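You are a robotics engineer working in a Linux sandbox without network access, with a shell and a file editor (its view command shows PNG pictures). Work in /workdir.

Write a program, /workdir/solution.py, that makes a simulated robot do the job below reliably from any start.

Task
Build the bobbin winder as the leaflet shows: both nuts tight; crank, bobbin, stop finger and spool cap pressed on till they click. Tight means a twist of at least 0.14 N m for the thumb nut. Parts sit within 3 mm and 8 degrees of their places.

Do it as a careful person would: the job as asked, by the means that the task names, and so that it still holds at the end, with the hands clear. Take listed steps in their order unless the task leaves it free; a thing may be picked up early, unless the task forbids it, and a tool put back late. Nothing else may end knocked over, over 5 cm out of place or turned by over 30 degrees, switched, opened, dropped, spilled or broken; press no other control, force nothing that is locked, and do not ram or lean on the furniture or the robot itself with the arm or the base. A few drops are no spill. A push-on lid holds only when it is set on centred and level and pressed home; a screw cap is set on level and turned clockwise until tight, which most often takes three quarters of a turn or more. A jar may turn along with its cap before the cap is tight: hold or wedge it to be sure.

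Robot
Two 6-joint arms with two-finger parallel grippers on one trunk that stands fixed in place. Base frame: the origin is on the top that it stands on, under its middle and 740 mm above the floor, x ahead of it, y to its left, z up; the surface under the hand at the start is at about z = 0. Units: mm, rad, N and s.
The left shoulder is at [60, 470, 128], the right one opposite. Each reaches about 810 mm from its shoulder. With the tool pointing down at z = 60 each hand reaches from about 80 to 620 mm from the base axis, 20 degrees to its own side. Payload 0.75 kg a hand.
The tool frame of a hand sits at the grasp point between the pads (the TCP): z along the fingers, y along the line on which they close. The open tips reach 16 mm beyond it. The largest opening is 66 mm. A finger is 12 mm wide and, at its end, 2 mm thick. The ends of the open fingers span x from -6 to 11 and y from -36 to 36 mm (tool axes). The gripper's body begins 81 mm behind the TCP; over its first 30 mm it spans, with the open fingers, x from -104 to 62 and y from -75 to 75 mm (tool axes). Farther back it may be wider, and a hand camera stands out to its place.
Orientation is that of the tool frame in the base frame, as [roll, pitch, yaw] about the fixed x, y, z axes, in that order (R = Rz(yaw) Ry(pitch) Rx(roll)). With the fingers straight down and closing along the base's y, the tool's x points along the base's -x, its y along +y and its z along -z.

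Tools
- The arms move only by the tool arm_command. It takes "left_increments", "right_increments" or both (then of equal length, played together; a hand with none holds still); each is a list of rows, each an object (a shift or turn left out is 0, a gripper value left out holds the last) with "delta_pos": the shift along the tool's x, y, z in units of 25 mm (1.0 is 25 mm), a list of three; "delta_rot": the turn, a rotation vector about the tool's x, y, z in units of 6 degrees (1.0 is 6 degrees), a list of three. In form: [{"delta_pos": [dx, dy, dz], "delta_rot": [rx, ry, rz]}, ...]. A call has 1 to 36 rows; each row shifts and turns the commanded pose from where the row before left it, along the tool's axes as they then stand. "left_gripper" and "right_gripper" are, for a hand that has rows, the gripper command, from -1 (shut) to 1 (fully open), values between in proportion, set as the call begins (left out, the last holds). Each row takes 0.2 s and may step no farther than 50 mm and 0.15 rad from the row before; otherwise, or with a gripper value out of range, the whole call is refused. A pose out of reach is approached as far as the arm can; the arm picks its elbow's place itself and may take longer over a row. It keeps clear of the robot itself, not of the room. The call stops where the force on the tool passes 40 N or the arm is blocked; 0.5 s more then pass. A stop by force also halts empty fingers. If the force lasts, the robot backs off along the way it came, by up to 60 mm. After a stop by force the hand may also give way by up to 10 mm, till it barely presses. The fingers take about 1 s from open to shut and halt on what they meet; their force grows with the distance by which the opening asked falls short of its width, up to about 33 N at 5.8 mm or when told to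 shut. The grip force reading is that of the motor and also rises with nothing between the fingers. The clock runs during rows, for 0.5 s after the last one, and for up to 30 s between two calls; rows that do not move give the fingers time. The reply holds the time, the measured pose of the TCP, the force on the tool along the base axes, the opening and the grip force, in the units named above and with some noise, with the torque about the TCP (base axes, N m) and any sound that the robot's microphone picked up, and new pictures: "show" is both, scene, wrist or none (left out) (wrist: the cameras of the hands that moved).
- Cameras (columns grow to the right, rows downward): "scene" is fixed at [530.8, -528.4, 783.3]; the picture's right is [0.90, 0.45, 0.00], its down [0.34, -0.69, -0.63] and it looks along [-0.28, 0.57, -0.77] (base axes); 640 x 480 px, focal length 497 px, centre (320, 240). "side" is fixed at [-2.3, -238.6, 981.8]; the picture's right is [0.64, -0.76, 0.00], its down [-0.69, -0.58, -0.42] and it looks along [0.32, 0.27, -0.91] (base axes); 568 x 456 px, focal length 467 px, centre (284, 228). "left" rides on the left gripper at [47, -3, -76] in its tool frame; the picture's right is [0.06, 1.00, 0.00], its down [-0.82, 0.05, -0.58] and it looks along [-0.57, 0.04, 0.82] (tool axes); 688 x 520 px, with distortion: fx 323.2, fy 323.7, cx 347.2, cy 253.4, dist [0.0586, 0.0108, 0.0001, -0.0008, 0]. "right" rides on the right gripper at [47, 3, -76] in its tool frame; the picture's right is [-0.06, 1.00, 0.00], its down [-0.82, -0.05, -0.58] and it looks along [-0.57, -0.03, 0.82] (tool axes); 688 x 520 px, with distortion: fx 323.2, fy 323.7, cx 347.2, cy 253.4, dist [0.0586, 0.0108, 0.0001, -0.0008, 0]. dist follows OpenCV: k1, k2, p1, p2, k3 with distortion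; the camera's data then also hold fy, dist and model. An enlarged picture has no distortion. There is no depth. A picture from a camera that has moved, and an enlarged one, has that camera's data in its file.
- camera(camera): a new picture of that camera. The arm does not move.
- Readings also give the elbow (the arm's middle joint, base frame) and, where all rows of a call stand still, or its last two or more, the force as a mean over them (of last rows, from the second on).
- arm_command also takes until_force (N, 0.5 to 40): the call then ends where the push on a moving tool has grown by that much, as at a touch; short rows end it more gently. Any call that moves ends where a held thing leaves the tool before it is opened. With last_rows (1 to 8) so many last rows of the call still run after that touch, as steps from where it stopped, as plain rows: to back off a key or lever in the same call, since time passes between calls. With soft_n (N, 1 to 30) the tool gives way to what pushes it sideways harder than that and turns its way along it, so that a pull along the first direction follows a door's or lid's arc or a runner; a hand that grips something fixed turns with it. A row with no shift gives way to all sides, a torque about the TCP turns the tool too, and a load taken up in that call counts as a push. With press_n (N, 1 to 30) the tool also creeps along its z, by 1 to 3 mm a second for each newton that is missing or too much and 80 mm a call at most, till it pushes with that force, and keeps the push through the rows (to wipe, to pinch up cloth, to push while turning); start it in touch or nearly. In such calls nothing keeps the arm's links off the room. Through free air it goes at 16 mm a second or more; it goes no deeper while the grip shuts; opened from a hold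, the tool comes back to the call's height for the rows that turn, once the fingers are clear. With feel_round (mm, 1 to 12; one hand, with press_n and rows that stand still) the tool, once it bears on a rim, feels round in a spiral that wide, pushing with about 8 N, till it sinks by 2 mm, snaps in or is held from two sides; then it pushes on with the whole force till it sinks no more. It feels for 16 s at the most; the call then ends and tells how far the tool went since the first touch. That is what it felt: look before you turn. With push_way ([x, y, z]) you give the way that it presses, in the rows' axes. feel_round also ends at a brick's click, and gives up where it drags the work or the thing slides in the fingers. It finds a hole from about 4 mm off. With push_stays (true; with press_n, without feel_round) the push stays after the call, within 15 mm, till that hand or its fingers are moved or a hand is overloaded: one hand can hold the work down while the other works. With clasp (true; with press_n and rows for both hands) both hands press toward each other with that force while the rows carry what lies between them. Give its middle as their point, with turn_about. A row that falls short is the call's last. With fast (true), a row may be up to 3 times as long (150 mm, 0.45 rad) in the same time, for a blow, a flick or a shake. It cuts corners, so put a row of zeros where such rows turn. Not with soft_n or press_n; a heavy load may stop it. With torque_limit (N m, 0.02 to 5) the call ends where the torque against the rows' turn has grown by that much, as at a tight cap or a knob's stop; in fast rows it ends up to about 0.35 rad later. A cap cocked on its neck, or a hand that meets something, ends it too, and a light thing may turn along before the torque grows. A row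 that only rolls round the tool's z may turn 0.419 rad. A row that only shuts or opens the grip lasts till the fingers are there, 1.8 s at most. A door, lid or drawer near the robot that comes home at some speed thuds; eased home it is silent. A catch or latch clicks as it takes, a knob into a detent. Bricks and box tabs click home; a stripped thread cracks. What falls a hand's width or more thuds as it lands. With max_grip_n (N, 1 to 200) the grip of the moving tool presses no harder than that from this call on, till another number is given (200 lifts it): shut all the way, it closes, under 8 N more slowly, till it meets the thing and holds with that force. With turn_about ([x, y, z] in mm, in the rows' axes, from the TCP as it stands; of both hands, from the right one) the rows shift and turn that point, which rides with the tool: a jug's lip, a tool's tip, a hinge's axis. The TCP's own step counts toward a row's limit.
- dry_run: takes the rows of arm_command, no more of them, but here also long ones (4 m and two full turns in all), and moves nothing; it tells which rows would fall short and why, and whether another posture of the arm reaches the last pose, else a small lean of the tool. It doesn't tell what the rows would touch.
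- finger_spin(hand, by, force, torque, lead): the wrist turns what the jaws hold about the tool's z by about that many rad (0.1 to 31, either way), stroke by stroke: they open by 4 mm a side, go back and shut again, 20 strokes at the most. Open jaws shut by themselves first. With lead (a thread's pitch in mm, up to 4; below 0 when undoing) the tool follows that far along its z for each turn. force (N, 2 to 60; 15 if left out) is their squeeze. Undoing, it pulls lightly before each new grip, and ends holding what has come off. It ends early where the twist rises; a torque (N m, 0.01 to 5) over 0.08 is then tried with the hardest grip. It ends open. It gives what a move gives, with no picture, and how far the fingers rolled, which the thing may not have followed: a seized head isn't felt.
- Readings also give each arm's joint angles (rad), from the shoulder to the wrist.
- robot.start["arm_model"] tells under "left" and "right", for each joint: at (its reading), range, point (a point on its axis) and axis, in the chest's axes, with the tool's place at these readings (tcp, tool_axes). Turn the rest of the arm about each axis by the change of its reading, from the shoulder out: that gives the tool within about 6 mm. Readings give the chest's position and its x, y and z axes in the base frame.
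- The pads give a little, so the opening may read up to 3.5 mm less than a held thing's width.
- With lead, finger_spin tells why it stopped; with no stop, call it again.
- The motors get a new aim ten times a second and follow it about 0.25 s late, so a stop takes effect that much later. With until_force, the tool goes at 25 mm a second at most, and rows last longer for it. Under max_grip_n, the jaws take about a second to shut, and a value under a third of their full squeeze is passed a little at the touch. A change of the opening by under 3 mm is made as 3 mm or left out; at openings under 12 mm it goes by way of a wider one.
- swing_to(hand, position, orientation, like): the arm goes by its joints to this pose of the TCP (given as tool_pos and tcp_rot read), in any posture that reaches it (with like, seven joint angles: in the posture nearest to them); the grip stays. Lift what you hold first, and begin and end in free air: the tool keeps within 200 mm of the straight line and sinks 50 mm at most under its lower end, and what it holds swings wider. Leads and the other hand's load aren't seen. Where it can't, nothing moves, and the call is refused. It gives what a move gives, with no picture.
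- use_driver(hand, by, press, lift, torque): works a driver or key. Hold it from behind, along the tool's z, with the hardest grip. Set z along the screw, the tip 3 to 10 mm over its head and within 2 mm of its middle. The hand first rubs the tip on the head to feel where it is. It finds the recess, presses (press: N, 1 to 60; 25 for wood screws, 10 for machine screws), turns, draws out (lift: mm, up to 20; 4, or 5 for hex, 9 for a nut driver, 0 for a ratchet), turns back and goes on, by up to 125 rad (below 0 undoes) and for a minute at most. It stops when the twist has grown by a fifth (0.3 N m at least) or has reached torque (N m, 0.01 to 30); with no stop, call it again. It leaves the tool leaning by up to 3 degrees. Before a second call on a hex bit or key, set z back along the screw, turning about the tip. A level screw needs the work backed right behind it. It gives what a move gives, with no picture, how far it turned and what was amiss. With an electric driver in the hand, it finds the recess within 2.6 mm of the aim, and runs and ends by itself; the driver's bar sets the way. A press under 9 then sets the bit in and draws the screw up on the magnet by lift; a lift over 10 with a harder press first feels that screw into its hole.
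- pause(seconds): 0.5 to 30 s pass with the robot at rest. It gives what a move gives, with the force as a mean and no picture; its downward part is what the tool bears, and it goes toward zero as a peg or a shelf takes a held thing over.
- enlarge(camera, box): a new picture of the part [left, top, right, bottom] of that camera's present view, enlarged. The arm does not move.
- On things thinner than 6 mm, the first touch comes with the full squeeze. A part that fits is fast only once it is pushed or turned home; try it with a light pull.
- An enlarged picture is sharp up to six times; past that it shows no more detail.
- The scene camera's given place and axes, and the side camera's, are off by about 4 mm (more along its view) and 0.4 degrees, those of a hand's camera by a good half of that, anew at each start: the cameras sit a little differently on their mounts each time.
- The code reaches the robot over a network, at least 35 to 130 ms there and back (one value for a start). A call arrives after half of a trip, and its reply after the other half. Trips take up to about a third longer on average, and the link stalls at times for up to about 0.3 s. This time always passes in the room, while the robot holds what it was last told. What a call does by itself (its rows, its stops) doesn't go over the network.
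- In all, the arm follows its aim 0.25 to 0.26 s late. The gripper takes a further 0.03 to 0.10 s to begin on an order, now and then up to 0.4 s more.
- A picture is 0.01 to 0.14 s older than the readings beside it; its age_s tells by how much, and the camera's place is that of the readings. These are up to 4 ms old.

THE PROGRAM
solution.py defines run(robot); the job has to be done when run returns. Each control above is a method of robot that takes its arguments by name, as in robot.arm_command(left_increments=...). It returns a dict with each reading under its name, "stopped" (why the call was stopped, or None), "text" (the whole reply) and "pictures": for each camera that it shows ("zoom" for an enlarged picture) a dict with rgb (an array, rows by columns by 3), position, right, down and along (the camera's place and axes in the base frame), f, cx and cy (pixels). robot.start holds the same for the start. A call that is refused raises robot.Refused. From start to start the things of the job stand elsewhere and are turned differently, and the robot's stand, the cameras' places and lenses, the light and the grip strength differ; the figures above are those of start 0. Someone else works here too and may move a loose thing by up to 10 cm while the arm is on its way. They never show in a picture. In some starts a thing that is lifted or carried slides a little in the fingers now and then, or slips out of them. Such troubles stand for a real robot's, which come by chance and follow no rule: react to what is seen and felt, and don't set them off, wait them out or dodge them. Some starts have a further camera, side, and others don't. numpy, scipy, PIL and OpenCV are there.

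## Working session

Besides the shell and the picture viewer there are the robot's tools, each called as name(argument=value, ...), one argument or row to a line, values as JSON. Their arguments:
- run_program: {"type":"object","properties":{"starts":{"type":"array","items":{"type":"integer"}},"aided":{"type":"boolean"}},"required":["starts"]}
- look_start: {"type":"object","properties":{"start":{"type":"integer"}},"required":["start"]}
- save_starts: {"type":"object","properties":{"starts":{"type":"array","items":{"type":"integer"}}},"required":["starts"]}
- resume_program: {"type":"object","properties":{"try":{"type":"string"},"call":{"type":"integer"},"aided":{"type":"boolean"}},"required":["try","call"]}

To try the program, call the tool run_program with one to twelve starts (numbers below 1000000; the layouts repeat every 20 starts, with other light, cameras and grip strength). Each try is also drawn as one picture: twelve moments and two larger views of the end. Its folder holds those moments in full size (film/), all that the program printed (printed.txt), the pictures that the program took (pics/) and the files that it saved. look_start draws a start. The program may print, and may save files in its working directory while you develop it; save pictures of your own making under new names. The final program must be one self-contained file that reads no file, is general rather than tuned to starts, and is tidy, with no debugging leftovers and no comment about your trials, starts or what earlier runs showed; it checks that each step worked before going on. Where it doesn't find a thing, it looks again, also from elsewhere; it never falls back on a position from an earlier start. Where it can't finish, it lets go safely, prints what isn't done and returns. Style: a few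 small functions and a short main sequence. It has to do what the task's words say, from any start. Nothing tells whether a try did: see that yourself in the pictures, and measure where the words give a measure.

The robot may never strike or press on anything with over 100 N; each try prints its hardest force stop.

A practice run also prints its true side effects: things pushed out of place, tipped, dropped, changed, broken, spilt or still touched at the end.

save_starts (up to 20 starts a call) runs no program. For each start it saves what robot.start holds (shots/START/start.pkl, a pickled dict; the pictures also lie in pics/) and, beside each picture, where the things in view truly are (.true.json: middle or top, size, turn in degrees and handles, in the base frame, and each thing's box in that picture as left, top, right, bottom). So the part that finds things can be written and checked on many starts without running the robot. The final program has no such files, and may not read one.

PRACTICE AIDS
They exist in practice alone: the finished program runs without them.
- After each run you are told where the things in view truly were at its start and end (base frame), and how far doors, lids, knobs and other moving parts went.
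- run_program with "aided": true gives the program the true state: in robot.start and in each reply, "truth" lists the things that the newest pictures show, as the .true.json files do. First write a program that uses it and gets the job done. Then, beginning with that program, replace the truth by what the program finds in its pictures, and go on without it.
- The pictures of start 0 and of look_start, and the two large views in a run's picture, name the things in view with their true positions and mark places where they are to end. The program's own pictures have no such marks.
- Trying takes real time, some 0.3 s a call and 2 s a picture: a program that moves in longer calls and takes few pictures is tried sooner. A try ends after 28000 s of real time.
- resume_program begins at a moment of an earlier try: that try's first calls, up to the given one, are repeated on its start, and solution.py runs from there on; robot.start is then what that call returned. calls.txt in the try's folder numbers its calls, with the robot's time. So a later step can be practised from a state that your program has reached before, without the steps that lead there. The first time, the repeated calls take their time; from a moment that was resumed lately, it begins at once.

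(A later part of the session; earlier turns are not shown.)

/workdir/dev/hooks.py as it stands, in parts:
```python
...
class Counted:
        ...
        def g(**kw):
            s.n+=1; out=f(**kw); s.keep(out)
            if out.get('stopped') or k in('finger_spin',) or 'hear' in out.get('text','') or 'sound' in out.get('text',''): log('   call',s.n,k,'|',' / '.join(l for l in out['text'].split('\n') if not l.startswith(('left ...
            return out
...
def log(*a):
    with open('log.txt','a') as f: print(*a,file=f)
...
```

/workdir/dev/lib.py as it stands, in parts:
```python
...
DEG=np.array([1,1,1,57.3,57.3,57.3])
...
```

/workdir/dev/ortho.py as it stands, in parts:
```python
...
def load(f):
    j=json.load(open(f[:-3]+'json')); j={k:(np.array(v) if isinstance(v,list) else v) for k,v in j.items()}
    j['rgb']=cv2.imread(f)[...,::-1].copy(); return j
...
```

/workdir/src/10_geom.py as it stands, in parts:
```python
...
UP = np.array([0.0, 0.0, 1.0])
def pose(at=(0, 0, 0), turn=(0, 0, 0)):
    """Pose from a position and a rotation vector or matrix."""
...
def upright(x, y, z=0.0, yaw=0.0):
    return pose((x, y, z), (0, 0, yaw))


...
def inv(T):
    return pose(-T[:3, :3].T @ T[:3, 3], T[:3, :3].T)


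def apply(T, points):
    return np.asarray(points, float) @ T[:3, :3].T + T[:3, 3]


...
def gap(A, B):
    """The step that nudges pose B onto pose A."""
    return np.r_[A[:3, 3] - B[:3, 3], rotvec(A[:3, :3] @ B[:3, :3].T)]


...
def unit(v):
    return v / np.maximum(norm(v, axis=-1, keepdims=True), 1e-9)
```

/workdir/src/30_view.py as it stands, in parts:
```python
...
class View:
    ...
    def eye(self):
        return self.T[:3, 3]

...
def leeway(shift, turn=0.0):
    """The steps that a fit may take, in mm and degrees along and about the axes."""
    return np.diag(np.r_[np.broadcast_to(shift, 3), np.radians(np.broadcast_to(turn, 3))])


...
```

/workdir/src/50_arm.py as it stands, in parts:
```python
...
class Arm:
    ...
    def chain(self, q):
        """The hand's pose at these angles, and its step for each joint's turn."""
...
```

```bash
cd /workdir; cat dev/hooks.py dev/build.py dev/lib.py dev/m_find.py dev/t_find.py dev/guard.py dev/m_two.py dev/mont.py
```

```text
# dev only: call counting, tracing, checkpoints
import pickle, time, os, sys
np.set_printoptions(precision=2, suppress=True, linewidth=220)
DEG=np.array([1,1,1,57.3,57.3,57.3])
class Counted:
    def __init__(s,robot,n=0): s.__dict__.update(r=robot,n=n,start=robot.start,Refused=robot.Refused,truth={},clock=0); s.keep(robot.start)
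    def keep(s,out):
        for t in out.get('truth',[]): s.truth[t['name']]=t
        s.clock=out.get('clock',s.clock)
    def __getattr__(s,k):
        f=getattr(s.r,k)
        def g(**kw):
            s.n+=1; out=f(**kw); s.keep(out)
            if out.get('stopped') or k in('finger_spin',) or 'hear' in out.get('text','') or 'sound' in out.get('text',''): log('   call',s.n,k,'|',' / '.join(l for l in out['text'].split('\n') if not l.startswith(('left_','right_','chest'))))
            return out
        return g
def log(*a):
    with open('log.txt','a') as f: print(*a,file=f)
def overlay(view,rowsets,scale=1,box=None,gamma=.8):
    im=(255*np.clip(view.rgb/190,0,1)**gamma).astype(np.uint8)[...,::-1].copy()
    im[view.blind,0]=np.minimum(im[view.blind,0].astype(int)+40,255)
    for rows,col in zip(rowsets,[(255,0,255),(0,255,255),(255,255,0),(0,0,255)]*9):
        for p in view.pixels(rows[:,:3]): cv2.circle(im,tuple((p*16).astype(int)),11,col,-1,cv2.LINE_AA,4)
    return im
def checkpoint(b,tag,**extra):
    b.extra=extra
    import types; m=sys.modules['devmod']=types.ModuleType('devmod')
    for k,v in list(globals().items()):
        if isinstance(v,type) and v.__module__ in(__name__,'devmod'): v.__module__='devmod'; setattr(m,k,v)
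    r=b.robot
    for o in(b,*b.arms): o.robot=None
    for a in b.arms: a.reply={k:v for k,v in a.reply.items() if k!='pictures'}
    pickle.dump((b,r.n),open(f'cp_{tag}.pkl','wb')); log('CHECKPOINT',tag,r.n,'clock',r.clock)
    for o in(b,*b.arms): o.robot=r
def restore(robot,path):
    class U(pickle.Unpickler):
        def find_class(s,m,n): return globals()[n] if m=='devmod' else super().find_class(m,n)
    b,n=U(open(path,'rb')).load(); r=Counted(robot,n)
    for o in(b,*b.arms): o.robot=r
    for p,new in zip(b.parts,kit()): p.__dict__.update({k:v for k,v in new.__dict__.items() if k not in('T','fitted') and not(k=='moves' and hasattr(p,k))})
    return b
def save(name,view,rowsets): cv2.imwrite(f'{name}.jpg',overlay(view,rowsets))
def rec(tag,name,view,T,**k):
    d=dict(view.__dict__); d['rgb']=cv2.imencode('.png',np.clip(d['rgb']*.8,0,255).astype(np.uint8))[1]; d['blind']=np.packbits(d['blind']); d['grains']={}
    pickle.dump((tag,name,d,T,k),open('rec.pkl','ab'))
def truth_pose(t):
    c=np.array(t['centre']); T=upright(c[0],c[1],t['foot_top_z'][0],np.radians(t['yaw']))
    if t['name']=='stop finger': T=T@upright(0,8.5,0,-np.pi/2)
    if t['name']=='crank': T=upright(*c[:2],0,np.radians(t['yaw']))@(pose((-15.5,14.5,9),(np.pi/2,0,0)) if t['tilt']>45 else pose((-15.5,0,0)))
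    return T
JL=[]; SIGHTS=[]
"""python3 dev/build.py [devmain.py ...]: concatenates src (+ hooks + dev mains) into solution.py; lines ending in #dev are dropped from the final build"""
import glob,sys,re
s=''.join(open(f).read() for f in sorted(glob.glob('/workdir/src/*.py')))
if sys.argv[1:]: s+='\n'+open('/workdir/dev/hooks.py').read()+''.join('\n'+open(f).read() for f in sys.argv[1:])+open('/workdir/dev/guard.py').read()
else: s=re.sub(r'.*#dev\n','',s)
compile(s,'solution.py','exec'); open('/workdir/solution.py','w').write(s); print(len(s.split('\n')),'lines')
import glob as _g, sys, pickle, os, time
for _f in sorted(_g.glob('/workdir/src/*.py')): exec(compile(open(_f).read(),_f,'exec'))
np.set_printoptions(precision=2, suppress=True, linewidth=200)
DEG=np.array([1,1,1,57.3,57.3,57.3])
def overlay(view,rowsets,scale=1,box=None,gamma=.8):
    im=(255*np.clip(view.rgb/190,0,1)**gamma).astype(np.uint8)[...,::-1].copy()
    im[view.blind,0]=np.minimum(im[view.blind,0].astype(int)+50,255)
    o=np.zeros(2)
    if box is not None: im=im[max(box[1],0):box[3],max(box[0],0):box[2]]; o=np.maximum(box[:2],0)
    im=cv2.resize(im,None,fx=scale,fy=scale,interpolation=cv2.INTER_CUBIC)
    for rows,col in zip(rowsets,[(255,0,255),(0,255,255),(255,255,0),(0,0,255)]*9):
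        for p in view.pixels(rows[:,:3]): cv2.circle(im,tuple((((p-o+.5)*scale-.5)*16).astype(int)),11,col,-1,cv2.LINE_AA,4)
    return im

def log(*a): print(*a)
def rec(*a,**k): pass
def save(*a,**k): pass
JL=[]; SIGHTS=[]
def recs(f):
    with open(f,'rb') as h:
        while True:
            try: tag,name,d,T,k=pickle.load(h)
            except EOFError: return
            v=View.__new__(View); v.__dict__.update(d)
            if v.rgb.ndim<3: v.rgb=cv2.imdecode(v.rgb,1).astype(np.float32)/.8; v.blind=np.unpackbits(v.blind)[:v.size.prod()].reshape(v.size[::-1])>0
            v.rgb=v.rgb.astype(np.float32); yield tag,name,v,T,k
TRUTH=pickle.load(open('/workdir/dev/truth20.pkl','rb'))
def run(robot):
    T0=time.time(); robot=Counted(robot); b=Bench(robot)
    for a in b.arms: park(a)
    b.base=b.leaflet=calibrate(b.arms); log('base',b.base[:2,3],yaw_of(b.base)*57.3,robot.truth.get('winder base',{}).get('centre'))
    pickle.dump(SIGHTS,open('sights.pkl','wb'))
    checkpoint(b,'cal'); log('REAL',time.time()-T0,'cpu',time.process_time())
    for a in b.arms: survey(b,a)
    checkpoint(b,'found'); log('REAL',time.time()-T0,'cpu',time.process_time())
    log('MISSING',[s.thing.name for s in suspects(b)])
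    import resource; log('MB',resource.getrusage(resource.RUSAGE_SELF).ru_maxrss/1024)
exec(open('dev/lib.py').read())
def load_cp(path):
    class U(pickle.Unpickler):
        def find_class(s,m,n): return globals()[n] if m=='devmod' else super().find_class(m,n)
    return U(open(path,'rb')).load()[0]
tiles=[]
for d in sys.argv[1:]:
    b=load_cp(d+'/cp_cal.pkl')
    for tag,name,wide,T,k in recs(d+'/rec.pkl'):
        class A:
            side='x'
            def look(s): return wide
            def zoom(s,v,p): return wide
        t=time.time(); ps=patches(wide,b.things()); print(d,len(ps),time.time()-t); search(b,A()); print(time.time()-t)
        rows=[np.c_[p,0*p[:,0]] for p in ps]
        tiles.append(overlay(wide,[np.vstack(rows)]+[wide.edges(s,T,1) for s,T in b.things()[3:]])); break
cv2.imwrite('/tmp/m.png',np.hstack(tiles))

_run=run
def run(robot):
    try: _run(robot)
    except Exception:
        import traceback; log('CRASH',traceback.format_exc())
def truths(b,p):
    b.robot.camera(camera='scene') if False else None
    t=b.robot.truth.get(p.name); return t
def setup(robot):
    b=Bench(robot); truth=list(robot.start['truth'])
    for a in b.arms: park(a)
    b.base=calibrate(b.arms); log('base',b.base[:2,3],yaw_of(b.base)*57.3,robot.truth.get('winder base'),[a.offsets*1e3 for a in b.arms])
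    truth=list({(t['name'],*t['centre']):t for t in truth+list(robot.truth.values())}.values())
    for p in b.parts:
        t=next((t for t in truth if t['name']==p.name),None)
        if t is None: log('no truth',p.name); continue
        truth.remove(t); p.T=truth_pose(t)
        if p.name=='bridge plate': b.rests.append((PLATE_REST,lifted(p.T,-12)))
        if p.name=='thread guide': b.rests.append((PIN_REST,lifted(p.T,-8)))
    return b
def tell(b,arm,part):
    arm.look()
    for t in arm.reply.get('truth',[]):
        if t['name']==part.name or (t['name']=='winder base'): log('  truth',t['centre'],t['foot_top_z'],t['tilt'],t['yaw'])
def text(arm): return [l for l in arm.reply['text'].split('\n') if not l.startswith(('left_','right_','chest'))]
def one(b,part):
    for k in range(6):
        try:
            t0=time.process_time(); plan=choose_plan(b,part); arm=plan.arm
            log('PLAN',part.name,arm.side,'%.1fs'%(time.process_time()-t0),'seated' if plan.seated else plan.goal[:3,3],'yaw %.0f %.0f lean %.0f'%((yaw_of(part.T@plan.grasp)*57.3+180)%360,(yaw_of(plan.goal@plan.grasp)*57.3+180)%360,180-tilt_of(plan.grasp)*57.3))
            held=pick(b,part,plan)
            if plan.seated: break
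            set_down(b,part,plan,held); tell(b,arm,part)
        except Trouble as e:
            log('TROUBLE',e); let_go(arm,opening(part.width))
            if part.T is None: part.T=truth_pose(b.robot.truth[part.name])
    mount(b,part,plan,held); part.fitted=True; tell(b,arm,part)
def run(robot):
    T0=time.time()
    res=open('/workdir/dev/resume.txt').read().split()
    log('START',time.strftime('%X'))
    b=restore(robot,res[0]) if res[0]!='-' else setup(Counted(robot))
    if res[0]=='-': checkpoint(b,'cal'); log('REAL',time.time()-T0,'cpu',time.process_time())
    try:
        for i in([int(x) for x in res[1:]] or range(15)):
            part=b.parts[i]
            if not part.fitted: one(b,part); checkpoint(b,str(i)); log('REAL',time.time()-T0,'cpu',time.process_time())
    finally: pickle.dump(JL,open('jl.pkl','wb'))
import cv2, numpy as np, sys, os
def mont(fs,out,cols=2,scale=1.,gain=True,label=True):
    ims=[]
    for f in fs:
        im=cv2.imread(f) if isinstance(f,str) else f
        im=im.astype(np.float32)
        if gain: im*=220/np.percentile(im,98)
        im=np.clip(im,0,255).astype(np.uint8)
        im=cv2.resize(im,(int(688*scale),int(520*scale)),interpolation=cv2.INTER_AREA if scale<1 else cv2.INTER_CUBIC)
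        if label and isinstance(f,str): cv2.putText(im,os.path.basename(f)[:-4],(4,16),0,0.5,(255,0,255),1)
        ims.append(im)
    while len(ims)%cols: ims.append(ims[0]*0)
    cv2.imwrite(out,np.vstack([np.hstack(ims[i:i+cols]) for i in range(0,len(ims),cols)]))
if __name__=='__main__':
    mont(sys.argv[3:],'/tmp/m.png',int(sys.argv[1]),float(sys.argv[2]))
```

View /workdir/start0/pics/000_scene.png

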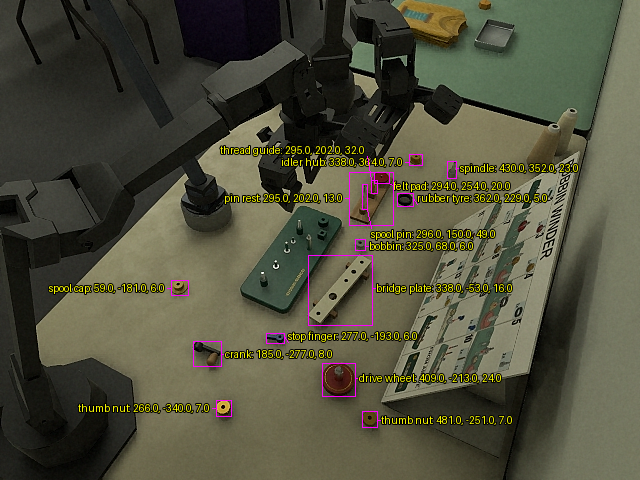

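```bash
cd /workdir && ls runs | tail -15; ls runs/029_start20; for s in 20 21 22 23 24 25 26 27 28 29; do head -2 runs/029_start$s/log.txt | cut -c1-150; done; python3 - <<'E'
import pickle
T=pickle.load(open('dev/truth20.pkl','rb'))
print(type(T), len(T))
for t in T[2]: print(t)
E
```

```text
026_start0
027_start0
028_start0
028_start1
028_start2
029_start20
029_start21
029_start22
029_start23
029_start24
029_start25
029_start26
029_start27
029_start28
029_start29
calls.txt
cp_cal.pkl
film
film.png
log.txt
pics
printed.txt
rec.pkl
sights.pkl
solution.py
base [220.24 -17.32] 0.45404038504527505 [220.0, -20.0, 29.0]
CHECKPOINT cal 36 clock 77.8
base [266.37  30.73] 0.47931304043167994 [270.0, 30.0, 29.0]
CHECKPOINT cal 36 clock 73.1
base [ 231.26 -119.43] 0.6404134746946696 [220.0, -120.0, 29.0]
CHECKPOINT cal 30 clock 64.1
base [271.66 -68.01] -0.2740156719766685 [270.0, -70.0, 29.0]
CHECKPOINT cal 32 clock 69.7
base [175.8   30.49] -0.29048141772589764 [170.0, 30.0, 29.0]
CHECKPOINT cal 38 clock 76.3
base [269.33 -68.07] 0.4128402233457331 [270.0, -70.0, 29.0]
CHECKPOINT cal 32 clock 66.2
base [171.2  -18.05] 0.08456740796541105 [170.0, -20.0, 29.0]
CHECKPOINT cal 38 clock 77.0
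base [274.9   33.39] -0.010445998078183945 [270.0, 30.0, 29.0]
CHECKPOINT cal 34 clock 71.6
base [124.99 -66.84] 0.21875867881680844 [120.0, -70.0, 29.0]
CHECKPOINT cal 40 clock 79.8
base [218.62 -71.86] -0.10273676336660006 [220.0, -70.0, 29.0]
CHECKPOINT cal 32 clock 67.6
<class 'dict'> 20
{'name': 'drive wheel', 'centre': [424.0, -408.0, 24.0], 'size': [54.0, 54.0, 48.0], 'yaw': 165.0, 'tilt': 0, 'foot_top_z': [0.0, 48.0], 'box': [410, 163, 435, 187]}
{'name': 'idler hub', 'centre': [377.0, -52.0, 7.0], 'size': [29.0, 29.0, 14.0], 'yaw': 179.0, 'tilt': 0, 'foot_top_z': [0.0, 14.0], 'box': [264, 148, 276, 160]}
{'name': 'rubber tyre', 'centre': [429.0, -37.0, 5.0], 'size': [32.0, 32.0, 9.0], 'yaw': -53.0, 'tilt': 0, 'foot_top_z': [0.0, 9.0], 'box': [263, 125, 277, 139]}
{'name': 'spindle', 'centre': [290.0, 199.0, 23.0], 'size': [18.0, 18.0, 45.0], 'yaw': -159.0, 'tilt': 0, 'foot_top_z': [0.0, 45.0], 'box': [152, 152, 161, 163]}
{'name': 'bridge plate', 'centre': [372.0, -198.0, 16.0], 'size': [170.0, 28.0, 8.0], 'yaw': -64.0, 'tilt': 0, 'foot_top_z': [12.0, 20.0], 'box': [292, 167, 330, 182]}
{'name': 'spool pin', 'centre': [357.0, 37.0, 49.0], 'size': [6.0, 6.0, 82.0], 'yaw': -89.0, 'tilt': 0, 'foot_top_z': [8.0, 90.0], 'box': [227, 137, 232, 150]}
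{'name': 'felt pad', 'centre': [356.0, 141.0, 20.0], 'size': [34.0, 34.0, 4.0], 'yaw': -89.0, 'tilt': 0, 'foot_top_z': [18.0, 22.0], 'box': [180, 131, 195, 145]}
{'name': 'thread spool', 'centre': [252.0, 136.0, 26.0], 'size': [30.0, 30.0, 52.0], 'yaw': 23.0, 'tilt': 0, 'foot_top_z': [0.0, 52.0], 'box': [167, 169, 184, 188]}
{'name': 'thread guide', 'centre': [356.0, 89.0, 32.0], 'size': [6.0, 14.0, 48.0], 'yaw': -89.0, 'tilt': 0, 'foot_top_z': [8.0, 56.0]}
{'name': 'thumb nut', 'centre': [199.0, -506.0, 7.0], 'size': [22.0, 22.0, 13.0], 'yaw': 75.0, 'tilt': 0, 'foot_top_z': [0.0, 13.0], 'box': [437, 274, 448, 284]}
{'name': 'thumb nut', 'centre': [106.0, -160.0, 7.0], 'size': [22.0, 22.0, 13.0], 'yaw': 3.0, 'tilt': 0, 'foot_top_z': [0.0, 13.0], 'box': [277, 271, 287, 281]}
{'name': 'crank', 'centre': [329.0, -433.0, 8.0], 'size': [49.0, 18.0, 29.0], 'yaw': -150.0, 'tilt': 87, 'foot_top_z': [-3.0, 20.0], 'box': [419, 204, 433, 227]}
{'name': 'bobbin', 'centre': [184.0, 230.0, 6.0], 'size': [21.0, 21.0, 12.0], 'yaw': -6.0, 'tilt': 0, 'foot_top_z': [0.0, 12.0], 'box': [124, 192, 134, 202]}
{'name': 'stop finger', 'centre': [227.0, -334.0, 6.0], 'size': [14.0, 31.0, 11.0], 'yaw': -83.0, 'tilt': 0, 'foot_top_z': [0.0, 11.0], 'box': [367, 239, 374, 253]}
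{'name': 'spool cap', 'centre': [256.0, -420.0, 6.0], 'size': [32.0, 32.0, 12.0], 'yaw': -151.0, 'tilt': 0, 'foot_top_z': [0.0, 12.0]}
{'name': 'pin rest', 'centre': [356.0, 89.0, 13.0], 'size': [150.0, 44.0, 26.0], 'yaw': -89.0, 'tilt': 0, 'foot_top_z': [0.0, 26.0], 'box': [177, 129, 243, 162]}
```

```bash
cd /workdir && cat dev/calan6.py | head -80; cat dev/cover.py
```

```text
from calan2 import *
E=pickle.load(open('/tmp/edges.pkl','rb'))
def go(run,opts,gl):
    res=E[run]; st=pickle.load(open(f'runs/{run}/cal.pkl','rb'))['start']; K={s:Kin(st,s) for s in('left','right')}
    for x in res:
        x['M']=inv(x['tool'])@x['cam']; x['tq']=torques(K[x['side']],x['q']); x['corr']=inv(chain(K[x['side']],x['q'])[0])@x['tool']
        v=View.__new__(View); v.f,v.centre,v.dist=x['f'],x['c'],x['d']; x['v']=v
        P=x['P']; x['slab']=((np.abs(P[:,0])>45)|(np.abs(P[:,1])>115)); x['out']=np.c_[x['tg'][:,1],-x['tg'][:,0],0*P[:,0]]*x['slab'][:,None]
        x['w']=np.sqrt(x['wt'])*np.where(P[:,2]>30.2,.5,1)/1.5
    blocks=dict(off=(6,.05),mt=(3,4.),mr=(3,.02),sag=(6,.02),back=(6,.01),gain=(6,.02),root=(3,4.),rootr=(2,.01),lens=(3,3.),sgn=(6,.01),len=(3,3.))
    idx={};n=9;sig=[100,100,.1]+gl
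    for s in K:
        for k in opts: idx[s,k]=slice(n,n+blocks[k][0]); n+=blocks[k][0]; sig+=[blocks[k][1]]*blocks[k][0]
    sig=np.array(sig); B0=np.median([x['fit'][0][:3,3] for x in res],axis=0)
    def G(p,s,k): return p[idx[s,k]] if (s,k) in idx else np.zeros(blocks[k][0])
    def cam(p,x):
        s=x['side']; q=x['q']+G(p,s,'off')+G(p,s,'sag')*x['tq']+G(p,s,'back')*np.sign(x['qc']-x['q0'])+G(p,s,'gain')*(x['q']-K[s].at)+G(p,s,'sgn')*np.tanh(x['tq']/.1)
        T,P,A=chain(K[s],q); T=T@x['corr']; l=G(p,s,'len')
        T[:3,3]+=l[0]*unit(P[2]-P[1])+l[1]*unit(P[4]-P[2])
        return nudged(T,np.r_[G(p,s,'root'),G(p,s,'rootr'),0],P[0])@nudged(x['M'],np.r_[G(p,s,'mt'),G(p,s,'mr')])
    def one(p,x,C):
        v=x['v']; v.T=C; l=G(p,x['side'],'lens'); v.f=x['f']+l[0]; v.centre=x['c']+l[1:]
        P=x['P']; P=P*[1+p[3],1+p[3],1]+np.outer(~x['slab']*(P[:,2]-16),[0,0,p[4]])+x['out']*p[5]+np.outer(x['slab']*(P[:,2]<5),[0,0,p[6]])+np.outer(~x['slab'],[0,0,p[7]])+np.outer(x['slab']*(P[:,2]>5),[0,0,p[8]])
        return ((v.pixels(apply(upright(B0[0]+p[0],B0[1]+p[1],0,p[2]),P))*x['n']).sum(1)-x['obs'])*x['w']
    p=np.zeros(n); noise=np.array([.1]*3+[.0007]*3)
    for it in range(5):
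        H=np.eye(n); b=-p/sig; ds=[]
        for x in res:
            C=cam(p,x); r=one(p,x,C)
            Jm=np.stack([(one(p+e*1e-3,x,cam(p+e*1e-3,x))-r)/1e-3 for e in np.diag(sig)],1)
            N=np.stack([(one(p,x,nudged(C,e*.01))-r)/.01 for e in np.diag(noise)],1)
            S=np.linalg.inv(N.T@N+np.eye(6)); JN=Jm.T@N
            H+=Jm.T@Jm-JN@S@JN.T; b-=Jm.T@r-JN@S@(N.T@r); ds.append(-np.linalg.lstsq(N,r,rcond=None)[0]*noise)
        p=p+sig*np.linalg.solve(H,b)
    ds=np.array(ds); tip=np.array([e[:3]+np.cross(e[3:],x['tool'][:3,3]-x['cam'][:3,3]) for e,x in zip(ds,res)])
    print(run,'rms',np.sqrt((ds**2).mean(0))*DEG,'tip',np.sqrt((tip**2).mean(0)),'B',B0[:2]+p[:2],round(p[2]*57.3,2),'scale%',p[3:5]*100,'out,foot,zall,ztop',p[5:9])
    for (s,k),i in idx.items():
        if k not in('off','mt','mr'): print('  ',s,k,p[i]*(1000 if blocks[k][1]<.1 else 1))
for run in E:
    go(run,['off','mt','mr','sag'],[.02,.02,1,1,1,1])
    go(run,['off','mt','mr','sag','lens','back','sgn'],[.02,.02,1,1,1,1])
exec(open('dev/lib.py').read())
class R: start=pickle.load(open('shots/0/start.pkl','rb'))
arm=Arm(R,'left'); pic=R.start['pictures']['left']; rd=arm.read; view=arm.view(pic); arm.read=rd
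P=np.array([(x,y,0.) for x in range(-40,541,15) for y in range(-30,571,15)])
keep=(norm(P[:,:2]-(60,470),axis=1)>112)&(norm(P[:,:2],axis=1)>55)&~((P[:,0]<0)&(abs(P[:,1])<30))&(norm(P[:,:2]-(60,470),axis=1)<660)&~((P[:,0]<30)&(P[:,1]>300))
P=P[keep]
rel=Relief([(FIXTURES,np.eye(4))]+[(LEAFLET,upright(170,y)) for y in(-120,30)]+[([block(250,0,400,700,0,115)],np.eye(4))],20); pts=hand_cloud(66)
C=[]
for x in range(100,461,40):
  for y in range(60,561,50):
    for z in(170,220,260):
      for yaw in(0,.8,1.57,2.3,-.8,-1.57,-2.3):
        for lean in(-.2,0,.25,.5):
            T=hand_at((x,y,z),yaw,lean)
            if norm(within_reach(arm,T)-T)>.1 or rel.depth(apply(T,pts))>-10: continue
            view.T=T@arm.mount; d=P-view.eye
            ok=(norm(d,axis=1)<470)&(-d[:,2]/norm(d,axis=1)>.66)
            for o in((28,0,0),(-28,0,0),(0,28,0),(0,-28,0),(0,0,52)): ok&=view.sees(P+o)
            ok&=~covered(FIXTURES,view.eye,P)
            if ok.sum()>150: C.append(((x,y,z,yaw,lean),ok,T))
print(len(C),len(P))
good={}
def easy(i):
    if i not in good:
        q=arm.posture(C[i][2]); good[i]=q is not None and abs(q[3])<.8 and q[1]>-.45 and q[2]>.5
    return good[i]
M=np.array([c[1] for c in C])
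def greedy(n,have,ban=()):
    ch=[]
    def best(rest):
        left=~(have|M[rest].any(0)) if rest else ~have
        for i in np.argsort(-(M[:,left].sum(1)+M.sum(1)*.02)):
            if i not in ban and easy(i): return i
    for k in range(n): ch.append(best(ch))
    for it in range(4):
        for k in range(n): ch[k]=best(ch[:k]+ch[k+1:])
    return ch
for n in(4,5,6):
    ch=greedy(n,np.zeros(len(P),bool)); cov=M[ch].any(0); print(n,cov.mean(),[C[i][0] for i in ch]); 
    if n>4: print(P[~cov][::3,:2].astype(int).tolist())
```

```bash
cd /workdir && cat > dev/sag.py <<'E'
exec(open('dev/lib.py').read())
TB={20:(220,-20),21:(270,30),22:(220,-120),23:(270,-70),24:(170,30),25:(270,-70),26:(170,-20),27:(270,30),28:(120,-70),29:(220,-70)}
def load_cp(path):
    class U(pickle.Unpickler):
        def find_class(s,m,n): return globals()[n] if m=='devmod' else super().find_class(m,n)
    return U(open(path,'rb')).load()[0]
D={}
for s in TB:
    b=load_cp(f'runs/029_start{s}/cp_cal.pkl'); S=pickle.load(open(f'runs/029_start{s}/sights.pkl','rb'))
    D[s]=({a.side:a for a in b.arms},S)
def levers(arm,q):
    T,slope=arm.chain(q)
    # points: elbow, wrist, hand
    Tt=np.eye(4); pts=[]; axs=[]
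    for point,axis,angle in zip(arm.points,arm.axes,q-arm.zero):
        pts.append(apply(Tt,point)); axs.append(Tt[:3,:3]@axis); turn=cv2.Rodrigues(axis*angle)[0]; Tt=Tt@pose(point-turn@point,turn)
    P=[pts[2],pts[4],apply(T,(0,0,-100))]
    return np.array([[axs[j]@np.cross(p-pts[j],-UP) for p in P] for j in range(6)])/1000
if __name__=='__main__':
  for s in TB:
    arms,S=D[s]
    for side,a in arms.items(): print(s,side,sum(x[0]==side for x in S),a.offsets*1e3, gap(a.mount,a.given_mount)*DEG)
  arms,S=D[22]
  for x in S: print(x[0],x[1],levers(arms[x[0]],x[1])[[1,2,3,4],2],np.sqrt(np.diag(x[3]))*DEG,'%.2f'%x[4])
E
python3 dev/sag.py
```

```text
20 right 7 [ 30.73  17.17 -18.22 -53.38 -14.57 -15.61] [ 0.4  -1.21 -0.89  0.15 -0.21 -0.04]
20 left 7 [ 10.42   4.63  -0.74 -43.44   8.87   6.33] [ 3.44  1.03 -1.24  0.09  0.01 -0.19]
21 right 7 [ 13.96   5.09   1.71 -24.99  -1.39  18.65] [-1.61  1.93  0.14  0.18 -0.1  -0.17]
21 left 7 [ 17.86  -0.32   3.96 -49.17   8.12  20.13] [-0.7   1.29  0.58 -0.03 -0.14  0.01]
22 right 7 [ 34.96   6.86 -10.51 -66.26 -65.85  -5.07] [ 0.05  0.28  1.24  0.02 -0.06  0.18]
22 left 4 [-39.87  -5.28   9.87  50.69  -0.27   2.12] [-1.09  2.04  1.49  0.05 -0.06 -0.11]
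23 right 7 [ -3.39   5.45  -8.56  16.38   1.02 -42.17] [-0.28 -0.54 -1.58  0.03 -0.04  0.14]
23 left 5 [ 26.93  10.16  -3.18 -63.05 -34.09 -26.47] [-1.55 -1.71  4.77  0.11 -0.05 -0.08]
24 right 7 [  3.32  -0.14  -8.88  -5.98 -22.66  75.89] [-1.76 -2.22  0.52 -0.04 -0.2   0.19]
24 left 7 [  1.77   6.1   -5.52 -11.93 -13.05  25.78] [-0.86  0.86  1.82 -0.08 -0.11 -0.06]
25 right 7 [-15.89  -4.45   2.    56.42   2.59 -29.61] [ 3.72 -1.32 -2.72  0.09 -0.13  0.07]
25 left 5 [-18.68  -5.62   5.34  18.04  32.74 -17.45] [ 1.87  0.5  -1.37  0.05 -0.1  -0.18]
26 right 7 [ -0.66  -6.96   0.57  22.35 -14.56   5.46] [-1.66  0.35 -1.11  0.06 -0.15  0.06]
26 left 7 [  0.83  -5.07   2.94 -15.38   7.63  27.56] [-1.68 -0.31  2.7  -0.18 -0.06  0.08]
27 right 6 [ -1.47   0.69  -9.43  31.92 -32.63 -58.34] [-2.86 -0.34  1.11  0.11 -0.13 -0.06]
27 left 7 [ 27.87   8.25  -4.24 -87.71 -20.49   9.98] [-0.37 -0.68  0.47  0.02 -0.15 -0.09]
28 right 7 [ 19.73  16.31 -25.19 -38.23 -18.57   5.05] [-0.59 -2.24 -1.17  0.17 -0.17 -0.05]
28 left 7 [ 27.73   8.95  -6.59 -74.79 -31.03 -33.82] [-4.35 -1.7   3.79  0.01 -0.02  0.04]
29 right 7 [ -9.88  -5.34   5.13   7.46  24.53 -34.16] [-2.63  0.59  2.98  0.01 -0.13  0.11]
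29 left 5 [-24.82 -18.28   9.52  91.99  -3.94 -23.48] [-0.87 -0.32 -1.5  -0.02 -0.18 -0.01]
right [0.93 0.02 1.52 0.33 1.35 0.88] [ 0.39  0.32 -0.03  0.02] [1.76 1.48 0.55 0.28 0.33 0.09] 0.82
right [ 1.12 -0.02  1.88  0.    1.2   1.16] [ 0.35  0.29 -0.    0.01] [0.75 0.55 0.36 0.14 0.23 0.08] 0.79
right [ 1.2  -0.33  2.24 -0.12  0.87  0.4 ] [0.28 0.32 0.01 0.03] [0.83 0.64 1.   0.2  0.26 0.13] 0.79
right [ 0.58 -0.43  2.22  0.58  1.17 -1.19] [ 0.24  0.31 -0.05  0.01] [1.08 0.59 1.3  0.21 0.29 0.11] 0.80
right [ 1.08  0.14  1.63  0.06  1.45 -0.11] [ 0.39  0.29 -0.01 -0.01] [1.04 0.91 0.61 0.25 0.28 0.1 ] 0.83
right [ 1.18 -0.18  2.07 -0.09  1.03  1.77] [0.31 0.31 0.01 0.02] [0.82 0.66 0.49 0.16 0.24 0.09] 0.78
right [1.   0.22 1.59 0.15 1.47 0.78] [ 0.4   0.28 -0.01 -0.01] [0.71 0.5  0.21 0.13 0.21 0.05] 0.82
left [0.94 0.03 1.5  0.32 1.36 0.89] [ 0.39  0.32 -0.03  0.02] [2.07 1.08 1.63 0.24 0.37 0.11] 0.72
left [ 1.44  0.45  1.27 -0.29  1.04  0.58] [0.52 0.33 0.02 0.04] [0.75 0.57 0.71 0.17 0.24 0.12] 0.68
left [ 1.17  0.19  1.55  0.25  0.93 -0.6 ] [ 0.46  0.34 -0.02  0.04] [1.09 0.61 1.11 0.21 0.28 0.11] 0.75
left [ 1.42  0.64  0.89 -0.24  1.35  1.92] [0.55 0.32 0.02 0.02] [0.89 0.75 0.53 0.18 0.26 0.12] 0.74
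```

```bash
cd /workdir && cat > dev/sag2.py <<'E'
exec(open('dev/sag.py').read().split("if __name__")[0])
# linearised: residual r = W (gap(chain(read+off)@mount, B@seen)); unknown per arm offsets, per start base; common coefs
rows=[]
for s in TB:
    arms,S=D[s]
    for side,read,seen,spread,share,mount in S:
        a=arms[side]; q=read+a.offsets; T,slope=a.chain(q); C=T@mount; B=upright(*TB[s])
        r=gap(C,B@seen); Jq=slope.copy(); Jq[:3]+=np.cross(slope[3:].T,C[:3,3]-T[:3,3]).T
        Jb=-np.c_[np.eye(6)[:,:2],np.r_[np.cross(UP,C[:3,3]-B[:3,3]),UP]]
        Jm=np.kron(np.eye(2),C[:3,:3])
        sp=spread+leeway(.5,.1)**2; W=np.linalg.cholesky(np.linalg.inv(sp)).T
        rows.append(dict(s=s,side=side,r=r,Jq=Jq,Jb=Jb,Jm=Jm,W=W,L=levers(a,q),off=a.offsets,q=q,seen=seen,B=B,C=C,a=a))
def solve(feat,free_base,perarm=None,fixed=None,prior=.03,verbose=True):
    keys={}; n=0; sig=[]
    def idx(k,sg):
        nonlocal n
        if k not in keys: keys[k]=slice(n,n+len(sg)); n+=len(sg); sig.extend(sg)
        return keys[k]
    items=[]
    for x in rows:
        bl=[(idx((x['s'],x['side']),np.broadcast_to(prior,6)),x['Jq']),(idx(x['s'],[100,100,.1] if free_base else [.3,.3,.003]),x['Jb'])]
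        r=x['r']-x['Jq']@x['off']
        F=feat(x)
        if fixed is not None: r=r+F@fixed
        elif F.shape[1]: bl.append((idx('c',[10]*F.shape[1]),F))
        if perarm: J,sg=perarm(x); bl.append((idx((x['s'],x['side'],'p'),sg),J))
        items.append((x['W'],r,bl))
    A=np.zeros((6*len(items),n)); b=np.zeros(6*len(items))
    for i,(W,r,bl) in enumerate(items):
        b[6*i:6*i+6]=-W@r
        for sl,J in bl: A[6*i:6*i+6,sl]=W@J
    sig=np.array(sig); H=A.T@A+np.diag(1/sig**2); p=np.linalg.solve(H,A.T@b); res=A@p-b; cov=np.linalg.inv(H)
    be=np.array([p[keys[s]] for s in TB])
    if verbose:
        print('  chi2/n %.3f'%((res**2).mean()),'logev %.1f'%(-.5*((res**2).sum()+((p/sig)**2).sum()+np.linalg.slogdet(H)[1]+2*np.log(sig).sum())),'base rms',np.sqrt((be**2).mean(0))*[1,1,57.3])
        if free_base: print('   x',be[:,0],'\n   y',be[:,1],'sd',np.sqrt(np.diag(cov))[keys[22]])
        if 'c' in keys: print('   c',p[keys['c']]*1e3,'+-',np.sqrt(np.diag(cov))[keys['c']]*1e3)
    return p,keys
none=lambda x: np.zeros((6,0))
def sag(x): return np.stack([x['Jq'][:,j]*x['L'][j,k] for j,k in((1,0),(1,2),(2,2),(3,2),(4,2))],1)
def sag3(x): return np.stack([x['Jq'][:,j]*x['L'][j,k] for j,k in((1,2),(2,2),(4,2))],1)
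def mnt(x): return x['Jm']*[1e3,1e3,1e3,1,1,1]
def zb(x): return np.r_[0,0,1e3,0,0,0][:,None]
def scale(x): return np.r_[x['C'][:3,3]-x['B'][:3,3],0,0,0][:,None]
cat=lambda *f: (lambda x: np.hstack([g(x) for g in f]))
if __name__=='__main__':
  for name,f in(('none',none),('sag',sag),('sag3',sag3),('mnt',mnt),('sag3+mnt',cat(sag3,mnt)),('sag3+z+scale',cat(sag3,zb,scale)),('all',cat(sag3,mnt,zb,scale))):
    print(name); p,k=solve(f,False)
    solve(f,True,fixed=p[k['c']] if 'c' in k else None)
E
python3 dev/sag2.py
```

```text
none
  chi2/n 1.046 logev -909.5 base rms [0.3  0.44 0.23]
  chi2/n 0.744 logev -887.0 base rms [5.01 2.1  0.37]
   x [ 0.33 -3.58 11.3   1.88  7.13 -0.6   1.79  5.04  5.03 -1.37] 
   y [ 2.62  0.77  0.48  1.97  0.48  1.94  1.9   3.42  3.13 -1.84] sd [1.27 0.79 0.  ]
sag
  chi2/n 1.026 logev -936.8 base rms [0.3  0.44 0.22]
   c [-9.77 14.23 -6.68 34.99 29.34] +- [13.71 15.94 16.7   9.75 17.6 ]
  chi2/n 0.730 logev -881.5 base rms [4.94 2.11 0.36]
   x [ 0.27 -3.57 11.11  1.81  6.96 -0.65  1.72  5.01  5.   -1.54] 
   y [ 2.63  0.8   0.58  2.05  0.55  2.02  1.92  3.43  3.11 -1.77] sd [1.27 0.79 0.  ]
sag3
  chi2/n 1.042 logev -929.9 base rms [0.3  0.44 0.23]
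   c [ 2.1   2.36 16.48] +- [ 2.94 15.3  16.99]
  chi2/n 0.740 logev -885.5 base rms [5.01 2.1  0.37]
   x [ 0.36 -3.53 11.26  1.9   7.17 -0.6   1.81  5.1   5.03 -1.38] 
   y [ 2.61  0.78  0.5   2.    0.5   1.98  1.89  3.44  3.1  -1.82] sd [1.27 0.79 0.  ]
mnt
  chi2/n 0.942 logev -929.8 base rms [0.3  0.43 0.23]
   c [-0.03 -0.1  -0.78  0.47 -0.13 -1.8 ] +- [0.33 0.14 0.16 0.42 3.86 5.43]
  chi2/n 0.651 logev -850.6 base rms [4.97 2.05 0.36]
   x [ 0.27 -3.79 11.18  1.72  7.25 -0.73  1.8   4.65  4.93 -1.43] 
   y [ 2.59  0.76 -0.05  1.75  0.48  1.73  1.81  3.35  3.04 -2.16] sd [1.27 0.79 0.  ]
sag3+mnt
  chi2/n 0.935 logev -949.0 base rms [0.3  0.43 0.23]
   c [  1.45 -15.16  35.01  -0.03  -0.19  -0.71   0.58  -0.04  -1.86] +- [ 3.08 15.47 17.58  0.33  0.15  0.17  0.44  3.86  5.43]
  chi2/n 0.646 logev -848.5 base rms [4.95 2.05 0.36]
   x [ 0.17 -3.91 11.18  1.65  7.19 -0.81  1.71  4.57  4.87 -1.49] 
   y [ 2.59  0.77 -0.13  1.73  0.5   1.72  1.8   3.37  3.03 -2.19] sd [1.27 0.79 0.  ]
sag3+z+scale
  chi2/n 0.985 logev -926.7 base rms [0.3  0.43 0.22]
   c [-4.73 -8.57  2.75 -0.45  4.51] +- [ 3.14 15.5  17.11  0.34  0.72]
  chi2/n 0.695 logev -868.2 base rms [4.86 2.09 0.36]
   x [ 0.22 -3.64 11.01  1.66  6.82 -0.77  1.41  4.9   4.74 -1.85] 
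   y [ 2.63  0.79  0.56  2.02  0.61  2.    1.88  3.42  3.   -1.76] sd [1.27 0.79 0.  ]
all
  chi2/n 0.928 logev -965.5 base rms [0.3  0.43 0.23]
   c [ 0.12 -6.72 30.87 -0.04 -0.68  0.18  0.46 -0.06 -1.82  0.57  2.82] +- [ 3.34 16.13 18.15  0.33  0.29  0.45  0.44  3.86  5.43  0.47  1.51]
  chi2/n 0.638 logev -845.7 base rms [4.95 2.05 0.36]
   x [ 0.09 -3.93 11.2   1.61  7.13 -0.89  1.55  4.58  4.84 -1.61] 
   y [ 2.59  0.79 -0.02  1.72  0.5   1.73  1.81  3.42  3.02 -2.13] sd [1.27 0.79 0.  ]
```

```bash
cd /workdir && cat > dev/sag3.py <<'E'
exec(open('dev/sag2.py').read().split("if __name__=='__main__':\n  for name")[0])
def pts(x):
    arm=x['a']; Tt=np.eye(4); P=[]; A=[]
    for point,axis,angle in zip(arm.points,arm.axes,x['q']-arm.zero):
        P.append(apply(Tt,point)); A.append(Tt[:3,:3]@axis); turn=cv2.Rodrigues(axis*angle)[0]; Tt=Tt@pose(point-turn@point,turn)
    return P,A
def root(x): return np.eye(6)[:,:3],[4]*3
def rootr(x):
    P,A=pts(x); return np.stack([np.r_[np.cross(e,x['C'][:3,3]-P[0]),e] for e in np.eye(3)[:2]],1),[.01]*2
def links(x):
    P,A=pts(x); return np.stack([np.r_[unit(P[2]-P[1]),0,0,0],np.r_[unit(P[4]-P[2]),0,0,0]],1),[3]*2
def mt(x): return x['Jm'],[1.5,1.5,1.5,.003,.003,.003]
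def psag(x): return sag3(x),[.03]*3
def gain(x): return x['Jq']*(x['q']-x['a'].zero),[.01]*6
def skew(x):
    P,A=pts(x); return np.stack([np.r_[np.cross(e,x['C'][:3,3]-P[j]),e] for j in (1,2,3,4,5) for e in [unit(np.cross(A[j],A[j-1] if j!=2 else P[2]-P[1]))]],1),[.005]*5
def pc(*fs):
    def g(x):
        o=[f(x) for f in fs]; return np.hstack([a for a,b in o]),sum([list(b) for a,b in o],[])
    return g
for name,f in(('root',root),('rootr',rootr),('links',links),('mt',mt),('psag',psag),('gain',gain),('skew',skew),('mt+root',pc(mt,root)),('mt+links',pc(mt,links)),('mt+psag',pc(mt,psag)),('mt+gain',pc(mt,gain))):
    print(name); p,k=solve(none,False,f); 
    if name in('root','links','mt'): print('  ',[p[k[s,sd,'p']].round(1).tolist() for s in(22,24,27,28) for sd in('right','left')])
    solve(none,True,f)
E
python3 dev/sag3.py
```

```text
root
  chi2/n 0.658 logev -812.1 base rms [0.05 0.02 0.06]
   [[-12.7, -0.1, 0.8], [-3.1, 2.3, 1.8], [-4.2, -0.2, -0.6], [-9.0, -1.9, 1.7], [-4.4, -3.3, 0.9], [-4.3, -3.3, -0.0], [-6.7, 0.2, -0.7], [-3.4, -3.9, -0.1]]
  chi2/n 0.651 logev -888.0 base rms [5.54 2.01 0.35]
   x [ 3.83 -0.33 10.52  3.64  8.51 -1.59  1.94  5.63  6.58 -3.76] 
   y [ 2.11  1.33 -0.18  2.09  0.59  1.96  1.88  3.76  2.18 -1.74] sd [3.21 3.08 0.01]
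rootr
  chi2/n 0.812 logev -860.3 base rms [0.25 0.37 0.22]
  chi2/n 0.565 logev -859.0 base rms [5.04 2.12 0.33]
   x [-0.68 -4.14 10.9   0.58  7.52 -0.81  2.75  5.06  5.17  0.26] 
   y [ 2.5   1.03  1.09  2.66 -0.03  1.63  1.39  3.44  2.95 -2.11] sd [1.71 0.91 0.  ]
links
  chi2/n 0.911 logev -902.9 base rms [0.27 0.15 0.23]
   [[0.2, -2.4], [1.1, -2.6], [0.3, -0.7], [0.3, -0.1], [-0.9, -2.3], [-0.1, 1.3], [0.4, -0.5], [0.8, 2.4]]
  chi2/n 0.655 logev -901.1 base rms [6.   2.12 0.39]
   x [ 3.69  1.15 11.73  4.26  8.61 -1.63  2.61  7.69  6.47 -2.27] 
   y [ 2.51  1.66  1.41  2.15  1.23  1.76  1.86  3.93  1.75 -1.71] sd [1.43 1.12 0.  ]
mt
  chi2/n 0.689 logev -875.3 base rms [0.26 0.33 0.19]
   [[1.1, -0.1, -1.5, -0.0, -0.0, -0.0], [0.6, -0.2, -1.2, -0.0, -0.0, -0.0], [0.6, -0.2, -0.6, -0.0, 0.0, 0.0], [0.1, -1.0, -0.9, -0.0, 0.0, 0.0], [0.1, -1.2, -1.1, 0.0, 0.0, -0.0], [-1.0, -0.7, -0.0, 0.0, 0.0, 0.0], [1.0, -0.2, -0.1, -0.0, -0.0, -0.0], [-1.0, 0.2, 0.0, 0.0, 0.0, 0.0]]
  chi2/n 0.449 logev -879.9 base rms [5.02 1.95 0.33]
   x [ 0.25 -3.38 11.5   3.04  6.99 -0.94  1.64  4.93  4.65 -1.06] 
   y [ 2.37  0.63  0.42  0.73  1.34  2.1   1.7   3.28  2.88 -1.78] sd [1.38 0.92 0.  ]
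psag
  chi2/n 0.909 logev -889.0 base rms [0.25 0.25 0.24]
  chi2/n 0.685 logev -894.6 base rms [5.26 2.09 0.37]
   x [ 1.45 -2.23 10.98  3.01  7.59 -1.74  2.02  5.81  5.81 -2.8 ] 
   y [ 2.47 -0.12  1.15  2.75  1.57  1.82  1.89  3.23  2.48 -1.66] sd [1.5  1.04 0.  ]
gain
  chi2/n 0.751 logev -944.3 base rms [0.21 0.15 0.22]
  chi2/n 0.554 logev -966.2 base rms [5.52 2.2  0.35]
   x [ 2.58 -0.88 10.76  4.22  7.82 -1.71  2.3   6.68  6.33 -3.13] 
   y [ 2.51 -1.01  0.22  1.47  3.14  2.44  2.62  2.88  2.13 -1.8 ] sd [1.65 1.4  0.  ]
skew
  chi2/n 0.897 logev -919.0 base rms [0.28 0.41 0.22]
  chi2/n 0.629 logev -907.8 base rms [4.95 2.07 0.37]
   x [-0.06 -3.96 11.05  1.4   7.31 -0.4   1.94  5.    4.68 -0.84] 
   y [ 2.57  0.79  0.56  1.94  0.37  1.96  1.83  3.38  3.05 -1.82] sd [1.38 0.85 0.  ]
mt+root
  chi2/n 0.392 logev -807.1 base rms [0.05 0.02 0.05]
  chi2/n 0.383 logev -883.8 base rms [5.56 1.9  0.31]
   x [ 3.17 -0.45 10.95  4.6   8.46 -2.1   1.61  5.55  6.07 -3.43] 
   y [ 1.95  0.99 -0.47  1.02  1.38  2.    1.72  3.57  2.12 -2.  ] sd [3.25 3.13 0.01]
mt+links
  chi2/n 0.562 logev -868.9 base rms [0.21 0.09 0.19]
  chi2/n 0.391 logev -895.8 base rms [5.83 2.05 0.35]
   x [ 3.33  0.37 11.47  4.82  8.62 -2.18  1.89  6.79  6.07 -2.87] 
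   y [ 2.28  1.03  1.43  1.05  2.23  1.93  2.01  3.76  1.8  -1.59] sd [1.58 1.38 0.  ]
mt+psag
  chi2/n 0.586 logev -865.0 base rms [0.21 0.2  0.21]
  chi2/n 0.411 logev -890.9 base rms [5.1  2.09 0.35]
   x [ 1.3  -2.4  10.89  3.71  7.4  -2.06  1.57  4.91  5.33 -2.54] 
   y [ 2.5  -0.15  0.92  1.24  2.63  2.05  1.87  3.04  2.79 -1.83] sd [1.65 1.22 0.  ]
mt+gain
  chi2/n 0.495 logev -935.0 base rms [0.18 0.12 0.19]
  chi2/n 0.345 logev -971.6 base rms [5.31 2.31 0.34]
   x [ 2.45 -1.32 10.43  4.42  7.76 -2.13  1.98  5.84  5.89 -2.89] 
   y [ 2.75 -0.2   0.77  1.    3.47  2.45  2.9   2.89  2.64 -1.52] sd [1.8  1.49 0.  ]
```

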